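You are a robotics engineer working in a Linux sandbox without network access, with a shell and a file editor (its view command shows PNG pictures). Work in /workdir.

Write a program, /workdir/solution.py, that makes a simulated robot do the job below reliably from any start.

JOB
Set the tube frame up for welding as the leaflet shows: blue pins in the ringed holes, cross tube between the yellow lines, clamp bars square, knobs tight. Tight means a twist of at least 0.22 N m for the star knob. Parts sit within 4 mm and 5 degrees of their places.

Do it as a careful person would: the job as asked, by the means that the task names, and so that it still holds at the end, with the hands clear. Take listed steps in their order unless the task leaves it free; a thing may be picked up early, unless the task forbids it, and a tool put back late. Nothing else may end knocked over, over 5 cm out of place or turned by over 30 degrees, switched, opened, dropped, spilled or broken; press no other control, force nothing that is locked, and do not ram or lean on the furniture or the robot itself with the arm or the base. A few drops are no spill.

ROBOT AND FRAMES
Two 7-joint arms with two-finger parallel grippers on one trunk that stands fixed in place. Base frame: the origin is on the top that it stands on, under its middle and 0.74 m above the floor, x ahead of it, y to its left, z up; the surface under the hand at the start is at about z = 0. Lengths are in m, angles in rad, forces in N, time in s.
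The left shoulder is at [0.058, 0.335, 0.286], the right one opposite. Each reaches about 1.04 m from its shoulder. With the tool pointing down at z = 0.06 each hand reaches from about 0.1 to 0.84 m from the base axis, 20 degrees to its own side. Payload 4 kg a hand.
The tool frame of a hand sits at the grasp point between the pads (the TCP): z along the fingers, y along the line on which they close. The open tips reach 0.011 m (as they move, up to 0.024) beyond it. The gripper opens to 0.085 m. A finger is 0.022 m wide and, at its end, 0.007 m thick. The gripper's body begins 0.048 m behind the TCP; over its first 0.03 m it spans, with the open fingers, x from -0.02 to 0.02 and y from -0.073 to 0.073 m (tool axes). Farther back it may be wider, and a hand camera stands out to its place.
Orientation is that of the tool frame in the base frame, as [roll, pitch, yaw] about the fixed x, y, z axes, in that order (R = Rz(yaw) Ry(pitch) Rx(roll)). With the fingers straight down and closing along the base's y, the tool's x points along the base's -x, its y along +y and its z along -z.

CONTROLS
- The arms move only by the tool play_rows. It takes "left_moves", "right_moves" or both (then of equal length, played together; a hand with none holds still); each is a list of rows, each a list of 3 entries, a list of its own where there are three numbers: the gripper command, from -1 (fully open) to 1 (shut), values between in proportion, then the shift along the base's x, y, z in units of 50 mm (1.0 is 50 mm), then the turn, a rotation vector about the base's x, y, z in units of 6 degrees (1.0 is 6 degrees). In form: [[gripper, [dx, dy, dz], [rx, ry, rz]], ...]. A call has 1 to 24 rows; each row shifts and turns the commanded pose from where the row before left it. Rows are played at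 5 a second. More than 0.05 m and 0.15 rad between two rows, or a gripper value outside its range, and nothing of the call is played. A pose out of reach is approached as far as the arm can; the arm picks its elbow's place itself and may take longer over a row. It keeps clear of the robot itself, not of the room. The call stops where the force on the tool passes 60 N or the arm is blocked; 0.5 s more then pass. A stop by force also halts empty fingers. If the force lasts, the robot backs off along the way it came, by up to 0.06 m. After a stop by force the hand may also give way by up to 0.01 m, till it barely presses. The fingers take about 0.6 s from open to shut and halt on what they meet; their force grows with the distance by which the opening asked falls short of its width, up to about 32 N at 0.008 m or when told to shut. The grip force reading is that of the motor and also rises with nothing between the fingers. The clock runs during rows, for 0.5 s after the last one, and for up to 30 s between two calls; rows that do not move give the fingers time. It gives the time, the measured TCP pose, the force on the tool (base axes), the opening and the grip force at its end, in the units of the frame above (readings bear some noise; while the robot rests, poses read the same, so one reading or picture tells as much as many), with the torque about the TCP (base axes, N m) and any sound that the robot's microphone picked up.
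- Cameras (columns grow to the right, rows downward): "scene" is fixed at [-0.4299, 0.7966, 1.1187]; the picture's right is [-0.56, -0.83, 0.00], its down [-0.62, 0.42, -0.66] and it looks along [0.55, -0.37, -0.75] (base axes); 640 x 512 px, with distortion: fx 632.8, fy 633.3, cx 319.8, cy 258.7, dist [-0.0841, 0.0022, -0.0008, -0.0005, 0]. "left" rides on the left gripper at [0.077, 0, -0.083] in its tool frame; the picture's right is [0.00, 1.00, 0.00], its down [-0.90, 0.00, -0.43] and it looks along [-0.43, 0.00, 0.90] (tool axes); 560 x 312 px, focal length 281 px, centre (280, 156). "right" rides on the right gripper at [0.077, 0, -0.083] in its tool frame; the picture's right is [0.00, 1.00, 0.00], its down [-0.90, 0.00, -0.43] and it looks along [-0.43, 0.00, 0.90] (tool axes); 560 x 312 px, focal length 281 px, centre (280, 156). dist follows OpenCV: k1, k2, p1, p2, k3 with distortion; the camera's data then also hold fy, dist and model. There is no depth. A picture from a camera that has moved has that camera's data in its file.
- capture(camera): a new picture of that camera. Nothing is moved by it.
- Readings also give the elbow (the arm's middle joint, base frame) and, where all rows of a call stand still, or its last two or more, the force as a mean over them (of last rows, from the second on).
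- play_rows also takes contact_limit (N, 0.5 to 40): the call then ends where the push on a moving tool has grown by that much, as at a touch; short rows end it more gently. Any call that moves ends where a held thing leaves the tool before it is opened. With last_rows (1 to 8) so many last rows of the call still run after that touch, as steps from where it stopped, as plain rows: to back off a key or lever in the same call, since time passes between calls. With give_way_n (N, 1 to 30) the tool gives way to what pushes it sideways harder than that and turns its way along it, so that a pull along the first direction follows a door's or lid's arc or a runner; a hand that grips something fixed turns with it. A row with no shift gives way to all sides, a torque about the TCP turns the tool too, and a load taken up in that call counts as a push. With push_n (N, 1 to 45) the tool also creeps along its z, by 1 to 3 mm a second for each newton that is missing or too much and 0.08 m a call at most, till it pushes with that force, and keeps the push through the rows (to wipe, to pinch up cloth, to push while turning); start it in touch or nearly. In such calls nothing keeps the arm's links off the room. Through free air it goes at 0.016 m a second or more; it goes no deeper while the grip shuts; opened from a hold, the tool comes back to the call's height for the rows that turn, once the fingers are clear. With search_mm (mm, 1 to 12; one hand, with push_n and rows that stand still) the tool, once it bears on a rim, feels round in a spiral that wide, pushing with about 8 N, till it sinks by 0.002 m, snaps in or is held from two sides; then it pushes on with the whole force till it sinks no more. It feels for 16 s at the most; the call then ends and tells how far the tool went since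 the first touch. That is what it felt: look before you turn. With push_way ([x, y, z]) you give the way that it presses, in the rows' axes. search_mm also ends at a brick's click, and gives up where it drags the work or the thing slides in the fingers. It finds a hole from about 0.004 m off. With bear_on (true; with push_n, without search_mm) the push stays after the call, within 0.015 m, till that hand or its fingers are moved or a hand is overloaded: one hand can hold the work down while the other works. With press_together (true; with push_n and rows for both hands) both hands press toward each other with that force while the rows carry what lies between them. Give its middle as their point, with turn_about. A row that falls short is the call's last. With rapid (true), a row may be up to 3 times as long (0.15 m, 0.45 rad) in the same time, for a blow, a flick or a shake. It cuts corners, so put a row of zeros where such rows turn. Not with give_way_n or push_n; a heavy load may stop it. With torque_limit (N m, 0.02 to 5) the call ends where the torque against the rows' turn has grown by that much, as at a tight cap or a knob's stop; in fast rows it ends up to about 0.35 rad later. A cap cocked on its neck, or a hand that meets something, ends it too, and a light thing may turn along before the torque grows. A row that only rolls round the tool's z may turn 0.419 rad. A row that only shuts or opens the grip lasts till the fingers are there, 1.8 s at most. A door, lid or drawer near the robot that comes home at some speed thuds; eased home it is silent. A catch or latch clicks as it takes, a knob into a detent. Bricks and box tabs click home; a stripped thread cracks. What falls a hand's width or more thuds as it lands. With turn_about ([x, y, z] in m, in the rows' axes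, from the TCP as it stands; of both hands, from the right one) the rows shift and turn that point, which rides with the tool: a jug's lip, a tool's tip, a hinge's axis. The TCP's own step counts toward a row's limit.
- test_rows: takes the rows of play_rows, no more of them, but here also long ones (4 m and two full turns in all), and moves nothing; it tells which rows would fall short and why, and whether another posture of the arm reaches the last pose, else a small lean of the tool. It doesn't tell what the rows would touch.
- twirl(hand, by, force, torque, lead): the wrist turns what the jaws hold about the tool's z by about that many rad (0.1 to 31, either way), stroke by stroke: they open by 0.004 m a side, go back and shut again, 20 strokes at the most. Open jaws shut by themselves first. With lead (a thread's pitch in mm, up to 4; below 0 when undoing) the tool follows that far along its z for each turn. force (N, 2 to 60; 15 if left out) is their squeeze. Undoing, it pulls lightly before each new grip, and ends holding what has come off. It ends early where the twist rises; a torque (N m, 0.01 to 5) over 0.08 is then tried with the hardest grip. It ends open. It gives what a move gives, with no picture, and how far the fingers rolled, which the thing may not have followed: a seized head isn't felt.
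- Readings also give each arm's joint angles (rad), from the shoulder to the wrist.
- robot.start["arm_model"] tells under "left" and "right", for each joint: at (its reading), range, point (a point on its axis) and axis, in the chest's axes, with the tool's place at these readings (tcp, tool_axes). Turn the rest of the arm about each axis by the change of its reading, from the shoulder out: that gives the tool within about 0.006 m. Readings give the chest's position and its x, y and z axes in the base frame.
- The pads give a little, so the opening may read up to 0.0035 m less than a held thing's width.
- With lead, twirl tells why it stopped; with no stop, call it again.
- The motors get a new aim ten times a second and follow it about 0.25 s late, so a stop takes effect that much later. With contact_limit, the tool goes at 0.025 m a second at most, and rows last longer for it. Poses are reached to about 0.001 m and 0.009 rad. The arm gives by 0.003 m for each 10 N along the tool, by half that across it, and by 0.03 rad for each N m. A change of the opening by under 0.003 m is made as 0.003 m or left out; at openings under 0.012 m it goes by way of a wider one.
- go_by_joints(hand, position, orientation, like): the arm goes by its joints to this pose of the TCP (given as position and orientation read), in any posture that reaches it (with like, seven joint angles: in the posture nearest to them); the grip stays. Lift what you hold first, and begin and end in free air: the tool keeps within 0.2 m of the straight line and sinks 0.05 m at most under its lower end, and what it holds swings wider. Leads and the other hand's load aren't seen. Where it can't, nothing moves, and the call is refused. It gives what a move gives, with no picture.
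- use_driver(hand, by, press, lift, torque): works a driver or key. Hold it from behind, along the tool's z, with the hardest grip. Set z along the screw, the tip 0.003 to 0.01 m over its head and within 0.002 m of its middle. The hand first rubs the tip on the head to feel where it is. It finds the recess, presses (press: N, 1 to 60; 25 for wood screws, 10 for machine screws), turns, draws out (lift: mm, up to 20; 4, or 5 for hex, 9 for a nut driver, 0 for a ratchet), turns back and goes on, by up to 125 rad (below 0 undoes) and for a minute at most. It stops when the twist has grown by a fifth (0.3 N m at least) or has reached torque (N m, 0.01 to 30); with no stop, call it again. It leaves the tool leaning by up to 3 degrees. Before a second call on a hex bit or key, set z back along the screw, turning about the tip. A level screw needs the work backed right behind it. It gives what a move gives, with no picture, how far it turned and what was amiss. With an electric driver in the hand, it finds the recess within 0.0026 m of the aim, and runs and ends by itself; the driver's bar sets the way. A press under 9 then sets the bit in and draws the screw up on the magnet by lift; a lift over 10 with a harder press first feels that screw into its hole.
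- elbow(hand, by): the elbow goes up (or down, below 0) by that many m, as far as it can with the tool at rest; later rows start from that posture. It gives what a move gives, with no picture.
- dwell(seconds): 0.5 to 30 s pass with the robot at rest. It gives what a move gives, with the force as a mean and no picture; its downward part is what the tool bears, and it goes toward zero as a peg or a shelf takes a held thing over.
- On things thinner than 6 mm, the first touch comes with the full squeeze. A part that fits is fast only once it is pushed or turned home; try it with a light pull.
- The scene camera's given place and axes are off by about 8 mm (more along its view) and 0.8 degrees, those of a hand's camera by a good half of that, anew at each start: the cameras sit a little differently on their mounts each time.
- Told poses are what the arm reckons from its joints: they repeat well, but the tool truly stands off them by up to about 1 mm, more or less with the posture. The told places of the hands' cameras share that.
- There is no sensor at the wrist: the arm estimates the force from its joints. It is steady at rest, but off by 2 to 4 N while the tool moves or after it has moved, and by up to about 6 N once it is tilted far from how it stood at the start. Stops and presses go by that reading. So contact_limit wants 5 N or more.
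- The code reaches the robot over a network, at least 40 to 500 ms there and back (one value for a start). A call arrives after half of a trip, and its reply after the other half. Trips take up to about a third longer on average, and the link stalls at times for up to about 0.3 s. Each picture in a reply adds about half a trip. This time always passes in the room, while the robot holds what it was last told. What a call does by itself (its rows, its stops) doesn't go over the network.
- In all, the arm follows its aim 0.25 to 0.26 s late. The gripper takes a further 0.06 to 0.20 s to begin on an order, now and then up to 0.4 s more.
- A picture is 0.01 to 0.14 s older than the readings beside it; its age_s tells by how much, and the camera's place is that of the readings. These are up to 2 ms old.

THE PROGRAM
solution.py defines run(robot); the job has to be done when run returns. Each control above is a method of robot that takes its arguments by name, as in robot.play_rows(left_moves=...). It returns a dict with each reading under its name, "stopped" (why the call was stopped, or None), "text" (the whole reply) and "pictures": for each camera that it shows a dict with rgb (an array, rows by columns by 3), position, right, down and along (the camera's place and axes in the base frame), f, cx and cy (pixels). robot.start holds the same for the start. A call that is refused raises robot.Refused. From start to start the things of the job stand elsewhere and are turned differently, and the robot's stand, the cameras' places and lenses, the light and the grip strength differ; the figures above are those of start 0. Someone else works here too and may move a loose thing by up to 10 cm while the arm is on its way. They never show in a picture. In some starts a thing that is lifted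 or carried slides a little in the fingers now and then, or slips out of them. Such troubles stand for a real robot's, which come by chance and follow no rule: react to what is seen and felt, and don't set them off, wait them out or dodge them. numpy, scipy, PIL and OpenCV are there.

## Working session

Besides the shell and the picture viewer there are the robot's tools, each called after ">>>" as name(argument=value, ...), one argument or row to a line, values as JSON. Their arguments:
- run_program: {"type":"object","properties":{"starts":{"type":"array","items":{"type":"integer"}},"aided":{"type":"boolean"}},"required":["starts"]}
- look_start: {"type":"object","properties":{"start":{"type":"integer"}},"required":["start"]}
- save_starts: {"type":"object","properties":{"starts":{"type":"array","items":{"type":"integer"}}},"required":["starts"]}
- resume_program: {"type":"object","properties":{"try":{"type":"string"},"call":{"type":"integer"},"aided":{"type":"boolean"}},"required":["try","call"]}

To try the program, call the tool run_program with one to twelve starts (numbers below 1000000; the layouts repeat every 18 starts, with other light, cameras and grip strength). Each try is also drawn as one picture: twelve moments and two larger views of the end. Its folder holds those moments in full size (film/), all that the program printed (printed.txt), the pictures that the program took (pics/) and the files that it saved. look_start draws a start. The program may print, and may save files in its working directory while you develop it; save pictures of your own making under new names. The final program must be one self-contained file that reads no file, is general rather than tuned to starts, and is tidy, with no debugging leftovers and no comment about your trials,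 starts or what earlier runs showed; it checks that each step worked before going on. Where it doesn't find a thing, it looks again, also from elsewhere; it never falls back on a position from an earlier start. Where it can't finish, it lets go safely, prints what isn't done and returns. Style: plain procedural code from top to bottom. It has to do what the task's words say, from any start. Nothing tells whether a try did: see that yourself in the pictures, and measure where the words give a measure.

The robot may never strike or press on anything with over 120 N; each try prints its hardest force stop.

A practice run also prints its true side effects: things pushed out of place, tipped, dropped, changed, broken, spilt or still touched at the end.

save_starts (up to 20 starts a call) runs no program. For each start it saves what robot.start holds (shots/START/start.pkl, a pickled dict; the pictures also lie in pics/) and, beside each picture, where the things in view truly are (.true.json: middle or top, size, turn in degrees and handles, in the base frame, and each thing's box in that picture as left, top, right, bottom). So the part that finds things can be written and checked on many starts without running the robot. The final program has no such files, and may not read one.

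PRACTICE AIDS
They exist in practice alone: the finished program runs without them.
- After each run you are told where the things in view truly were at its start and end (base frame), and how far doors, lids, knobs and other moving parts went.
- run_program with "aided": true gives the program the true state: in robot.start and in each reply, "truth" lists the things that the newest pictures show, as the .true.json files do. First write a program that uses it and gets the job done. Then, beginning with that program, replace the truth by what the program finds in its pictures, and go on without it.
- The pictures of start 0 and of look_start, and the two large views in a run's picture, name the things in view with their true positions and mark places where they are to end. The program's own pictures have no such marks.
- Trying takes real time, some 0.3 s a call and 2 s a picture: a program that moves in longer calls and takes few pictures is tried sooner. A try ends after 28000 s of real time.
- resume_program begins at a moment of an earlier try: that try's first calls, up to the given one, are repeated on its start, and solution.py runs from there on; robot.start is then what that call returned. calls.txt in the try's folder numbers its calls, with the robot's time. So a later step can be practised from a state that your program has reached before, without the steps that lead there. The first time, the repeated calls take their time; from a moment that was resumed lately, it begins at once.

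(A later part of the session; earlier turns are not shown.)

View /workdir/view/a.png

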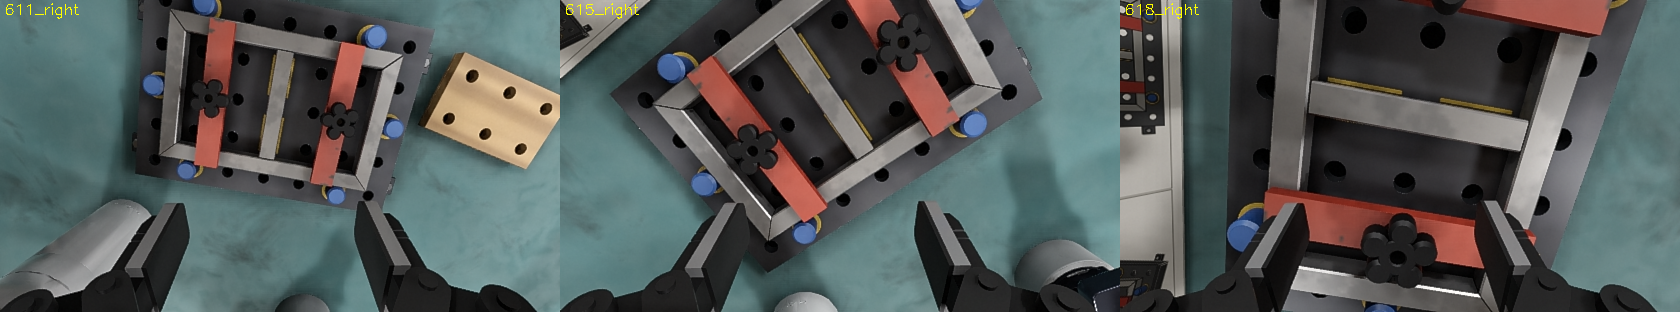

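>>> run_program(
  starts=[46,47,48,49,50,51,52,53,54,55],
  aided=true,
)

```text
start 46: the program ran to its end; ended at 1726 s after 956 calls; force stops 0; side effects: none; picture: runs/017_start46/film.png
truly, at the start (base frame, m): stop pin middle [0.351, -0.19, 0.025], turned -108.0 degrees; stop pin middle [0.333, -0.245, 0.025], turned -108.0 degrees; stop pin middle [0.315, -0.301, 0.025], turned -108.0 degrees; stop pin middle [0.408, -0.209, 0.025], turned -108.0 degrees; stop pin middle [0.39, -0.264, 0.025], turned -108.0 degrees; stop pin middle [0.372, -0.319, 0.025], turned -108.0 degrees; long mitred tube middle [0.47, 0.44, 0.01], turned -11.0 degrees; short mitred tube middle [0.391, 0.312, 0.01], turned -81.0 degrees; clamp bar middle [0.329, -0.407, 0.005], turned -89.0 degrees; long mitred tube middle [0.507, 0.511, 0.01], turned -6.0 degrees; short mitred tube middle [0.505, 0.304, 0.01], turned -102.0 degrees; clamp bar middle [0.33, -0.479, 0.005], turned -104.0 degrees; cross tube middle [0.634, 0.281, 0.01], turned -79.0 degrees; star knob middle [0.524, -0.297, 0.012], turned -93.0 degrees; star knob middle [0.49, -0.385, 0.012], turned -107.0 degrees; leaflet middle [0.656, -0.029, 0.133], turned -101.0 degrees
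truly, at the end (base frame, m): stop pin middle [0.412, 0.175, 0.039], turned -74.0 degrees; stop pin middle [0.303, 0.149, 0.039], turned -47.0 degrees; stop pin middle [0.454, -0.092, 0.039], turned -99.0 degrees; stop pin middle [0.345, -0.118, 0.039], turned -72.0 degrees; long mitred tube middle [0.303, 0.046, 0.046], turned -103.0 degrees; short mitred tube middle [0.41, 0.153, 0.046], turned 167.0 degrees; clamp bar middle [0.362, -0.044, 0.061], turned -103.0 degrees; long mitred tube middle [0.455, 0.012, 0.046], turned 77.0 degrees; short mitred tube middle [0.351, -0.096, 0.046], turned -13.0 degrees; clamp bar middle [0.396, 0.103, 0.061], turned -103.0 degrees; cross tube middle [0.379, 0.028, 0.046], turned 167.0 degrees; star knob middle [0.396, 0.103, 0.078], turned 86.0 degrees; star knob middle [0.595, -0.325, 0.012], turned -21.0 degrees; oilstone case middle [0.218, -0.673, 0.023], turned -107.0 degrees

start 47: the program ran to its end; ended at 3169 s after 2107 calls; force stops 0; side effects: none; picture: runs/017_start47/film.png
truly, at the start (base frame, m): stop pin middle [0.385, -0.074, 0.025], turned -79.0 degrees; stop pin middle [0.396, -0.131, 0.025], turned -79.0 degrees; stop pin middle [0.407, -0.188, 0.025], turned -79.0 degrees; stop pin middle [0.444, -0.063, 0.025], turned -79.0 degrees; stop pin middle [0.455, -0.12, 0.025], turned -79.0 degrees; stop pin middle [0.466, -0.176, 0.025], turned -79.0 degrees; long mitred tube middle [0.439, 0.596, 0.01], turned 8.0 degrees; short mitred tube middle [0.309, 0.454, 0.01], turned 120.0 degrees; clamp bar middle [0.289, -0.285, 0.005], turned -95.0 degrees; long mitred tube middle [0.263, 0.636, 0.01], turned -169.0 degrees; short mitred tube middle [0.401, 0.464, 0.01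], turned -92.0 degrees; clamp bar middle [0.468, -0.343, 0.005], turned -71.0 degrees; cross tube middle [0.455, 0.48, 0.01], turned -85.0 degrees; star knob middle [0.578, -0.072, 0.012], turned -82.0 degrees; star knob middle [0.608, -0.155, 0.012], turned -111.0 degrees; beech pin block middle [0.426, -0.125, 0.011], turned -79.0 degrees
truly, at the end (base frame, m): stop pin middle [0.359, 0.004, 0.039], turned -72.0 degrees; stop pin middle [0.324, 0.302, 0.039], turned -27.0 degrees; stop pin middle [0.429, 0.265, 0.039], turned -27.0 degrees; stop pin middle [0.453, 0.066, 0.039], turned -69.0 degrees; stop pin middle [0.23, 0.241, 0.039], turned -27.0 degrees; stop pin middle [0.254, 0.043, 0.039], turned -27.0 degrees; long mitred tube middle [0.264, 0.144, 0.046], turned -83.0 degrees; short mitred tube middle [0.358, 0.027, 0.046], turned 6.0 degrees; clamp bar middle [0.332, 0.228, 0.061], turned 97.0 degrees; long mitred tube middle [0.419, 0.163, 0.046], turned 96.0 degrees; short mitred tube middle [0.327, 0.28, 0.046], turned -173.0 degrees; clamp bar middle [0.526, -0.007, 0.014], turned -167.0 degrees; cross tube middle [0.34, 0.154, 0.046], turned 7.0 degrees; star knob middle [0.578, -0.072, 0.012], turned -82.0 degrees; star knob middle [0.608, -0.155, 0.012], turned -111.0 degrees; oilstone case middle [0.428, -0.561, 0.023], turned -87.0 degrees

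start 48: the program ran to its end; ended at 1130 s after 832 calls; force stops 0; side effects: none; picture: runs/017_start48/film.png
truly, at the start (base frame, m): stop pin middle [0.424, -0.055, 0.025], turned -116.0 degrees; stop pin middle [0.399, -0.108, 0.025], turned -116.0 degrees; stop pin middle [0.374, -0.16, 0.025], turned -116.0 degrees; stop pin middle [0.478, -0.081, 0.025], turned -116.0 degrees; stop pin middle [0.453, -0.134, 0.025], turned -116.0 degrees; stop pin middle [0.428, -0.186, 0.025], turned -116.0 degrees; long mitred tube middle [0.556, 0.577, 0.01], turned -10.0 degrees; short mitred tube middle [0.49, 0.461, 0.01], turned -99.0 degrees; clamp bar middle [0.256, -0.235, 0.005], turned -107.0 degrees; long mitred tube middle [0.518, 0.68, 0.01], turned 4.0 degrees; short mitred tube middle [0.547, 0.452, 0.01], turned -103.0 degrees; clamp bar middle [0.339, -0.323, 0.005], turned -101.0 degrees; cross tube middle [0.674, 0.465, 0.01], turned -124.0 degrees; star knob middle [0.573, -0.112, 0.012], turned 31.0 degrees; star knob middle [0.557, -0.188, 0.012], turned -77.0 degrees; beech pin block middle [0.426, -0.121, 0.011], turned -116.0 degrees
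truly, at the end (base frame, m): stop pin middle [0.33, 0.293, 0.039], turned -81.0 degrees; stop pin middle [0.299, 0.095, 0.039], turned -104.0 degrees; stop pin middle [0.437, 0.327, 0.039], turned -58.0 degrees; stop pin middle [0.528, 0.262, 0.039], turned -78.0 degrees; stop pin middle [0.497, 0.065, 0.039], turned -101.0 degrees; stop pin middle [0.391, 0.03, 0.039], turned -54.0 degrees; long mitred tube middle [0.336, 0.19, 0.046], turned -99.0 degrees; short mitred tube middle [0.433, 0.305, 0.046], turned 171.0 degrees; clamp bar middle [0.484, -0.042, 0.011], turned -107.0 degrees; long mitred tube middle [0.49, 0.167, 0.046], turned 81.0 degrees; short mitred tube middle [0.394, 0.053, 0.046], turned -9.0 degrees; clamp bar middle [0.425, 0.253, 0.061], turned 81.0 degrees; cross tube middle [0.412, 0.179, 0.046], turned -9.0 degrees; star knob middle [0.573, -0.112, 0.012], turned 31.0 degrees; star knob middle [0.557, -0.188, 0.012], turned -77.0 degrees; oilstone case middle [0.302, -0.533, 0.023], turned -103.0 degrees

start 49: the program ran to its end; ended at 1532 s after 960 calls; force stops 0; side effects: none; picture: runs/017_start49/film.png
truly, at the start (base frame, m): stop pin middle [0.339, -0.066, 0.025], turned -112.0 degrees; stop pin middle [0.317, -0.12, 0.025], turned -112.0 degrees; stop pin middle [0.295, -0.173, 0.025], turned -112.0 degrees; stop pin middle [0.394, -0.089, 0.025], turned -112.0 degrees; stop pin middle [0.372, -0.142, 0.025], turned -112.0 degrees; stop pin middle [0.35, -0.196, 0.025], turned -112.0 degrees; long mitred tube middle [0.463, 0.574, 0.01], turned -7.0 degrees; short mitred tube middle [0.451, 0.43, 0.01], turned -128.0 degrees; clamp bar middle [0.251, -0.249, 0.005], turned -95.0 degrees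; long mitred tube middle [0.539, 0.665, 0.01], turned -38.0 degrees; short mitred tube middle [0.543, 0.417, 0.01], turned -101.0 degrees; clamp bar middle [0.332, -0.366, 0.005], turned -87.0 degrees; cross tube middle [0.6, 0.416, 0.01], turned -99.0 degrees; star knob middle [0.568, -0.171, 0.012], turned 82.0 degrees; star knob middle [0.421, -0.296, 0.012], turned -127.0 degrees; leaflet middle [0.692, 0.12, 0.133], turned -99.0 degrees
truly, at the end (base frame, m): stop pin middle [0.461, 0.035, 0.039], turned -103.0 degrees; stop pin middle [0.351, 0.008, 0.039], turned -100.0 degrees; stop pin middle [0.505, 0.23, 0.039], turned -47.0 degrees; stop pin middle [0.309, 0.274, 0.039], turned -83.0 degrees; stop pin middle [0.265, 0.08, 0.039], turned -104.0 degrees; stop pin middle [0.417, 0.298, 0.054], turned 158.0 degrees; long mitred tube middle [0.461, 0.137, 0.046], turned 77.0 degrees; short mitred tube middle [0.411, 0.276, 0.046], turned 166.0 degrees; clamp bar middle [0.251, -0.249, 0.005], turned -95.0 degrees; long mitred tube middle [0.309, 0.17, 0.046], turned -103.0 degrees; short mitred tube middle [0.357, 0.03, 0.046], turned -13.0 degrees; clamp bar middle [0.332, -0.366, 0.005], turned -87.0 degrees; cross tube middle [0.384, 0.155, 0.046], turned 167.0 degrees; star knob middle [0.568, -0.171, 0.012], turned 82.0 degrees; star knob middle [0.421, -0.296, 0.012], turned -127.0 degrees; oilstone case middle [0.225, -0.548, 0.023], turned -107.0 degrees

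start 50: the program ran to its end; ended at 3206 s after 1496 calls; force stops 0; side effects: none; picture: runs/017_start50/film.png
truly, at the start (base frame, m): stop pin middle [0.4, -0.115, 0.025], turned -85.0 degrees; stop pin middle [0.405, -0.173, 0.025], turned -85.0 degrees; stop pin middle [0.41, -0.231, 0.025], turned -85.0 degrees; stop pin middle [0.46, -0.11, 0.025], turned -85.0 degrees; stop pin middle [0.465, -0.168, 0.025], turned -85.0 degrees; stop pin middle [0.47, -0.226, 0.025], turned -85.0 degrees; long mitred tube middle [0.291, 0.564, 0.01], turned 4.0 degrees; short mitred tube middle [0.301, 0.447, 0.01], turned -77.0 degrees; clamp bar middle [0.27, -0.248, 0.005], turned -65.0 degrees; long mitred tube middle [0.362, 0.662, 0.01], turned -169.0 degrees; short mitred tube middle [0.38, 0.454, 0.01], turned -85.0 degrees; cross tube middle [0.494, 0.452, 0.01], turned -100.0 degrees; star knob middle [0.524, -0.135, 0.012], turned -83.0 degrees; star knob middle [0.621, -0.159, 0.012], turned 97.0 degrees; welding wire pack middle [0.581, 0.679, 0.025], turned -90.0 degrees; leaflet middle [0.603, 0.157, 0.133], turned -85.0 degrees
truly, at the end (base frame, m): stop pin middle [0.326, 0.285, 0.039], turned -35.0 degrees; stop pin middle [0.353, -0.014, 0.039], turned -55.0 degrees; stop pin middle [0.248, 0.027, 0.039], turned -33.0 degrees; stop pin middle [0.43, 0.244, 0.039], turned -52.0 degrees; stop pin middle [0.23, 0.226, 0.039], turned -30.0 degrees; stop pin middle [0.448, 0.045, 0.039], turned -51.0 degrees; long mitred tube middle [0.262, 0.128, 0.046], turned -85.0 degrees; short mitred tube middle [0.328, 0.263, 0.046], turned -175.0 degrees; clamp bar middle [0.333, 0.21, 0.061], turned -85.0 degrees; long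 mitred tube middle [0.417, 0.143, 0.046], turned 95.0 degrees; short mitred tube middle [0.352, 0.008, 0.046], turned 5.0 degrees; clamp bar middle [0.345, 0.061, 0.061], turned -85.0 degrees; cross tube middle [0.339, 0.135, 0.046], turned -175.0 degrees; star knob middle [0.332, 0.211, 0.078], turned 123.0 degrees; oilstone case middle [0.404, -0.582, 0.023], turned -89.0 degrees; punch holder middle [0.174, -0.708, 0.008], turned 5.0 degrees

start 51: the program ran to its end; ended at 810 s after 592 calls; force stops 0; side effects: none; picture: runs/017_start51/film.png
truly, at the start (base frame, m): stop pin middle [0.413, -0.043, 0.025], turned -81.0 degrees; stop pin middle [0.422, -0.1, 0.025], turned -81.0 degrees; stop pin middle [0.431, -0.158, 0.025], turned -81.0 degrees; stop pin middle [0.472, -0.034, 0.025], turned -81.0 degrees; stop pin middle [0.481, -0.091, 0.025], turned -81.0 degrees; stop pin middle [0.49, -0.148, 0.025], turned -81.0 degrees; long mitred tube middle [0.288, 0.629, 0.01], turned 15.0 degrees; short mitred tube middle [0.295, 0.484, 0.01], turned -80.0 degrees; clamp bar middle [0.453, -0.242, 0.005], turned -76.0 degrees; long mitred tube middle [0.294, 0.731, 0.01], turned -156.0 degrees; short mitred tube middle [0.363, 0.499, 0.01], turned -61.0 degrees; clamp bar middle [0.405, -0.337, 0.005], turned -84.0 degrees; cross tube middle [0.431, 0.544, 0.01], turned -82.0 degrees; star knob middle [0.616, -0.022, 0.012], turned -83.0 degrees; star knob middle [0.554, -0.1, 0.012], turned -63.0 degrees; beech pin block middle [0.452, -0.096, 0.011], turned -81.0 degrees
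truly, at the end (base frame, m): stop pin middle [0.446, 0.107, 0.039], turned -70.0 degrees; stop pin middle [0.304, 0.336, 0.039], turned -26.0 degrees; stop pin middle [0.412, 0.304, 0.039], turned -25.0 degrees; stop pin middle [0.517, 0.164, 0.012], turned -150.0 degrees; stop pin middle [0.411, 0.004, 0.013], turned 14.0 degrees; stop pin middle [0.214, 0.269, 0.039], turned -25.0 degrees; long mitred tube middle [0.288, 0.629, 0.01], turned 15.0 degrees; short mitred tube middle [0.295, 0.484, 0.01], turned -80.0 degrees; clamp bar middle [0.453, -0.242, 0.005], turned -76.0 degrees; long mitred tube middle [0.294, 0.731, 0.01], turned -156.0 degrees; short mitred tube middle [0.363, 0.499, 0.01], turned -61.0 degrees; clamp bar middle [0.405, -0.337, 0.005], turned -84.0 degrees; cross tube middle [0.431, 0.544, 0.01], turned -82.0 degrees; star knob middle [0.616, -0.022, 0.012], turned -83.0 degrees; star knob middle [0.554, -0.1, 0.012], turned -63.0 degrees; oilstone case middle [0.455, -0.521, 0.023], turned -84.0 degrees

start 52: the program ran to its end; ended at 881 s after 607 calls; force stops 0; side effects: none; picture: runs/017_start52/film.png
truly, at the start (base frame, m): stop pin middle [0.392, -0.089, 0.025], turned -80.0 degrees; stop pin middle [0.402, -0.146, 0.025], turned -80.0 degrees; stop pin middle [0.413, -0.203, 0.025], turned -80.0 degrees; stop pin middle [0.451, -0.078, 0.025], turned -80.0 degrees; stop pin middle [0.461, -0.135, 0.025], turned -80.0 degrees; stop pin middle [0.472, -0.192, 0.025], turned -80.0 degrees; long mitred tube middle [0.327, 0.583, 0.01], turned 8.0 degrees; short mitred tube middle [0.307, 0.451, 0.01], turned -70.0 degrees; clamp bar middle [0.485, -0.272, 0.005], turned -75.0 degrees;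 long mitred tube middle [0.206, 0.693, 0.01], turned 179.0 degrees; short mitred tube middle [0.376, 0.446, 0.01], turned -85.0 degrees; clamp bar middle [0.383, -0.384, 0.005], turned -81.0 degrees; cross tube middle [0.525, 0.49, 0.01], turned -94.0 degrees; star knob middle [0.608, -0.094, 0.012], turned -69.0 degrees; star knob middle [0.63, -0.192, 0.012], turned -95.0 degrees; beech pin block middle [0.432, -0.141, 0.011], turned -80.0 degrees
truly, at the end (base frame, m): stop pin middle [0.263, 0.036, 0.039], turned -47.0 degrees; stop pin middle [0.323, 0.298, 0.039], turned -25.0 degrees; stop pin middle [0.37, 0.002, 0.039], turned -38.0 degrees; stop pin middle [0.43, 0.265, 0.039], turned -50.0 degrees; stop pin middle [0.232, 0.233, 0.039], turned -25.0 degrees; stop pin middle [0.462, 0.067, 0.055], turned 10.0 degrees; long mitred tube middle [0.27, 0.137, 0.046], turned -81.0 degrees; short mitred tube middle [0.365, 0.024, 0.046], turned 9.0 degrees; clamp bar middle [0.485, -0.272, 0.005], turned -75.0 degrees; long mitred tube middle [0.424, 0.162, 0.046], turned 99.0 degrees; short mitred tube middle [0.327, 0.276, 0.046], turned -171.0 degrees; clamp bar middle [0.383, -0.384, 0.005], turned -81.0 degrees; cross tube middle [0.345, 0.15, 0.046], turned -171.0 degrees; star knob middle [0.608, -0.094, 0.012], turned -69.0 degrees; star knob middle [0.63, -0.192, 0.012], turned -95.0 degrees; leaflet middle [0.613, 0.189, 0.133], turned -76.0 degrees

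start 53: the program ran to its end; ended at 1730 s after 879 calls; force stops 0; side effects: none; picture: runs/017_start53/film.png
truly, at the start (base frame, m): stop pin middle [0.297, -0.1, 0.025], turned -67.0 degrees; stop pin middle [0.32, -0.153, 0.025], turned -67.0 degrees; stop pin middle [0.342, -0.207, 0.025], turned -67.0 degrees; stop pin middle [0.352, -0.076, 0.025], turned -67.0 degrees; stop pin middle [0.375, -0.13, 0.025], turned -67.0 degrees; stop pin middle [0.397, -0.183, 0.025], turned -67.0 degrees; long mitred tube middle [0.316, 0.639, 0.01], turned 17.0 degrees; short mitred tube middle [0.338, 0.458, 0.01], turned -62.0 degrees; clamp bar middle [0.291, -0.265, 0.005], turned -96.0 degrees; long mitred tube middle [0.465, 0.737, 0.01], turned 178.0 degrees; short mitred tube middle [0.457, 0.461, 0.01], turned -77.0 degrees; clamp bar middle [0.285, -0.339, 0.005], turned -116.0 degrees; cross tube middle [0.54, 0.395, 0.01], turned -89.0 degrees; star knob middle [0.543, -0.105, 0.012], turned -78.0 degrees; star knob middle [0.517, -0.221, 0.012], turned -102.0 degrees; beech pin block middle [0.347, -0.141, 0.011], turned -67.0 degrees
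truly, at the end (base frame, m):

start 54: the program ran to its end; ended at 1606 s after 1053 calls; force stops 0; side effects: none; picture: runs/017_start54/film.png
truly, at the start (base frame, m): stop pin middle [0.398, -0.046, 0.025], turned -90.0 degrees; stop pin middle [0.399, -0.104, 0.025], turned -90.0 degrees; stop pin middle [0.399, -0.162, 0.025], turned -90.0 degrees; stop pin middle [0.458, -0.045, 0.025], turned -90.0 degrees; stop pin middle [0.459, -0.103, 0.025], turned -90.0 degrees; stop pin middle [0.459, -0.161, 0.025], turned -90.0 degrees; long mitred tube middle [0.312, 0.617, 0.01], turned 18.0 degrees; short mitred tube middle [0.268, 0.474, 0.01], turned -99.0 degrees; clamp bar middle [0.455, -0.232, 0.005], turned -83.0 degrees; long mitred tube middle [0.301, 0.681, 0.01], turned 14.0 degrees; short mitred tube middle [0.351, 0.477, 0.01], turned -74.0 degrees; clamp bar middle [0.454, -0.322, 0.005], turned -65.0 degrees; cross tube middle [0.41, 0.486, 0.01], turned -85.0 degrees; star knob middle [0.678, 0.051, 0.012], turned -175.0 degrees; star knob middle [0.551, -0.11, 0.012], turned 112.0 degrees; beech pin block middle [0.429, -0.104, 0.011], turned -90.0 degrees
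truly, at the end (base frame, m): stop pin middle [0.398, -0.046, 0.025], turned -90.0 degrees; stop pin middle [0.296, 0.327, 0.039], turned -32.0 degrees; stop pin middle [0.212, 0.258, 0.046], turned 131.0 degrees; stop pin middle [0.404, 0.298, 0.039], turned -55.0 degrees; stop pin middle [0.284, 0.238, 0.048], turned -101.0 degrees; long mitred tube middle [0.312, 0.617, 0.01], turned 18.0 degrees; short mitred tube middle [0.268, 0.474, 0.01], turned -99.0 degrees; clamp bar middle [0.455, -0.232, 0.005], turned -83.0 degrees; long mitred tube middle [0.301, 0.681, 0.01], turned 14.0 degrees; short mitred tube middle [0.351, 0.477, 0.01], turned -74.0 degrees; clamp bar middle [0.454, -0.322, 0.005], turned -65.0 degrees; cross tube middle [0.41, 0.486, 0.01], turned -85.0 degrees; star knob middle [0.678, 0.051, 0.012], turned -175.0 degrees; star knob middle [0.551, -0.11, 0.012], turned 112.0 degrees; punch holder middle [0.261, -0.677, 0.008], turned 12.0 degrees; oilstone case middle [0.474, -0.525, 0.023], turned -82.0 degrees

start 55: the program ran to its end; ended at 1510 s after 840 calls; force stops 0; side effects: none; picture: runs/017_start55/film.png
truly, at the start (base frame, m): stop pin middle [0.394, -0.104, 0.025], turned -109.0 degrees; stop pin middle [0.375, -0.158, 0.025], turned -109.0 degrees; stop pin middle [0.355, -0.213, 0.025], turned -109.0 degrees; stop pin middle [0.45, -0.124, 0.025], turned -109.0 degrees; stop pin middle [0.431, -0.178, 0.025], turned -109.0 degrees; stop pin middle [0.412, -0.233, 0.025], turned -109.0 degrees; long mitred tube middle [0.499, 0.549, 0.01], turned -12.0 degrees; short mitred tube middle [0.387, 0.427, 0.01], turned -88.0 degrees; clamp bar middle [0.218, -0.225, 0.005], turned -76.0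 degrees; long mitred tube middle [0.545, 0.653, 0.01], turned -11.0 degrees; short mitred tube middle [0.52, 0.41, 0.01], turned -83.0 degrees; clamp bar middle [0.301, -0.38, 0.005], turned -92.0 degrees; cross tube middle [0.596, 0.4, 0.01], turned -110.0 degrees; star knob middle [0.54, -0.164, 0.012], turned -94.0 degrees; star knob middle [0.554, -0.246, 0.012], turned -93.0 degrees; beech pin block middle [0.403, -0.168, 0.011], turned -109.0 degrees
truly, at the end (base frame, m): stop pin middle [0.302, 0.258, 0.039], turned -76.0 degrees; stop pin middle [0.412, 0.287, 0.039], turned -52.0 degrees; stop pin middle [0.26, 0.064, 0.039], turned -99.0 degrees; stop pin middle [0.499, 0.217, 0.039], turned -76.0 degrees; stop pin middle [0.456, 0.021, 0.039], turned -100.0 degrees; stop pin middle [0.348, -0.007, 0.039], turned -100.0 degrees; long mitred tube middle [0.455, 0.123, 0.046], turned 78.0 degrees; short mitred tube middle [0.406, 0.265, 0.046], turned 168.0 degrees; clamp bar middle [0.395, 0.214, 0.061], turned -103.0 degrees; long mitred tube middle [0.303, 0.157, 0.046], turned -102.0 degrees; short mitred tube middle [0.352, 0.016, 0.046], turned -12.0 degrees; clamp bar middle [0.364, 0.066, 0.061], turned -102.0 degrees; cross tube middle [0.38, 0.14, 0.046], turned 168.0 degrees; star knob middle [0.529, -0.034, 0.012], turned -55.0 degrees; star knob middle [0.396, 0.212, 0.078], turned -59.0 degrees; oilstone case middle [0.227, -0.564, 0.023], turned -106.0 degrees
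```

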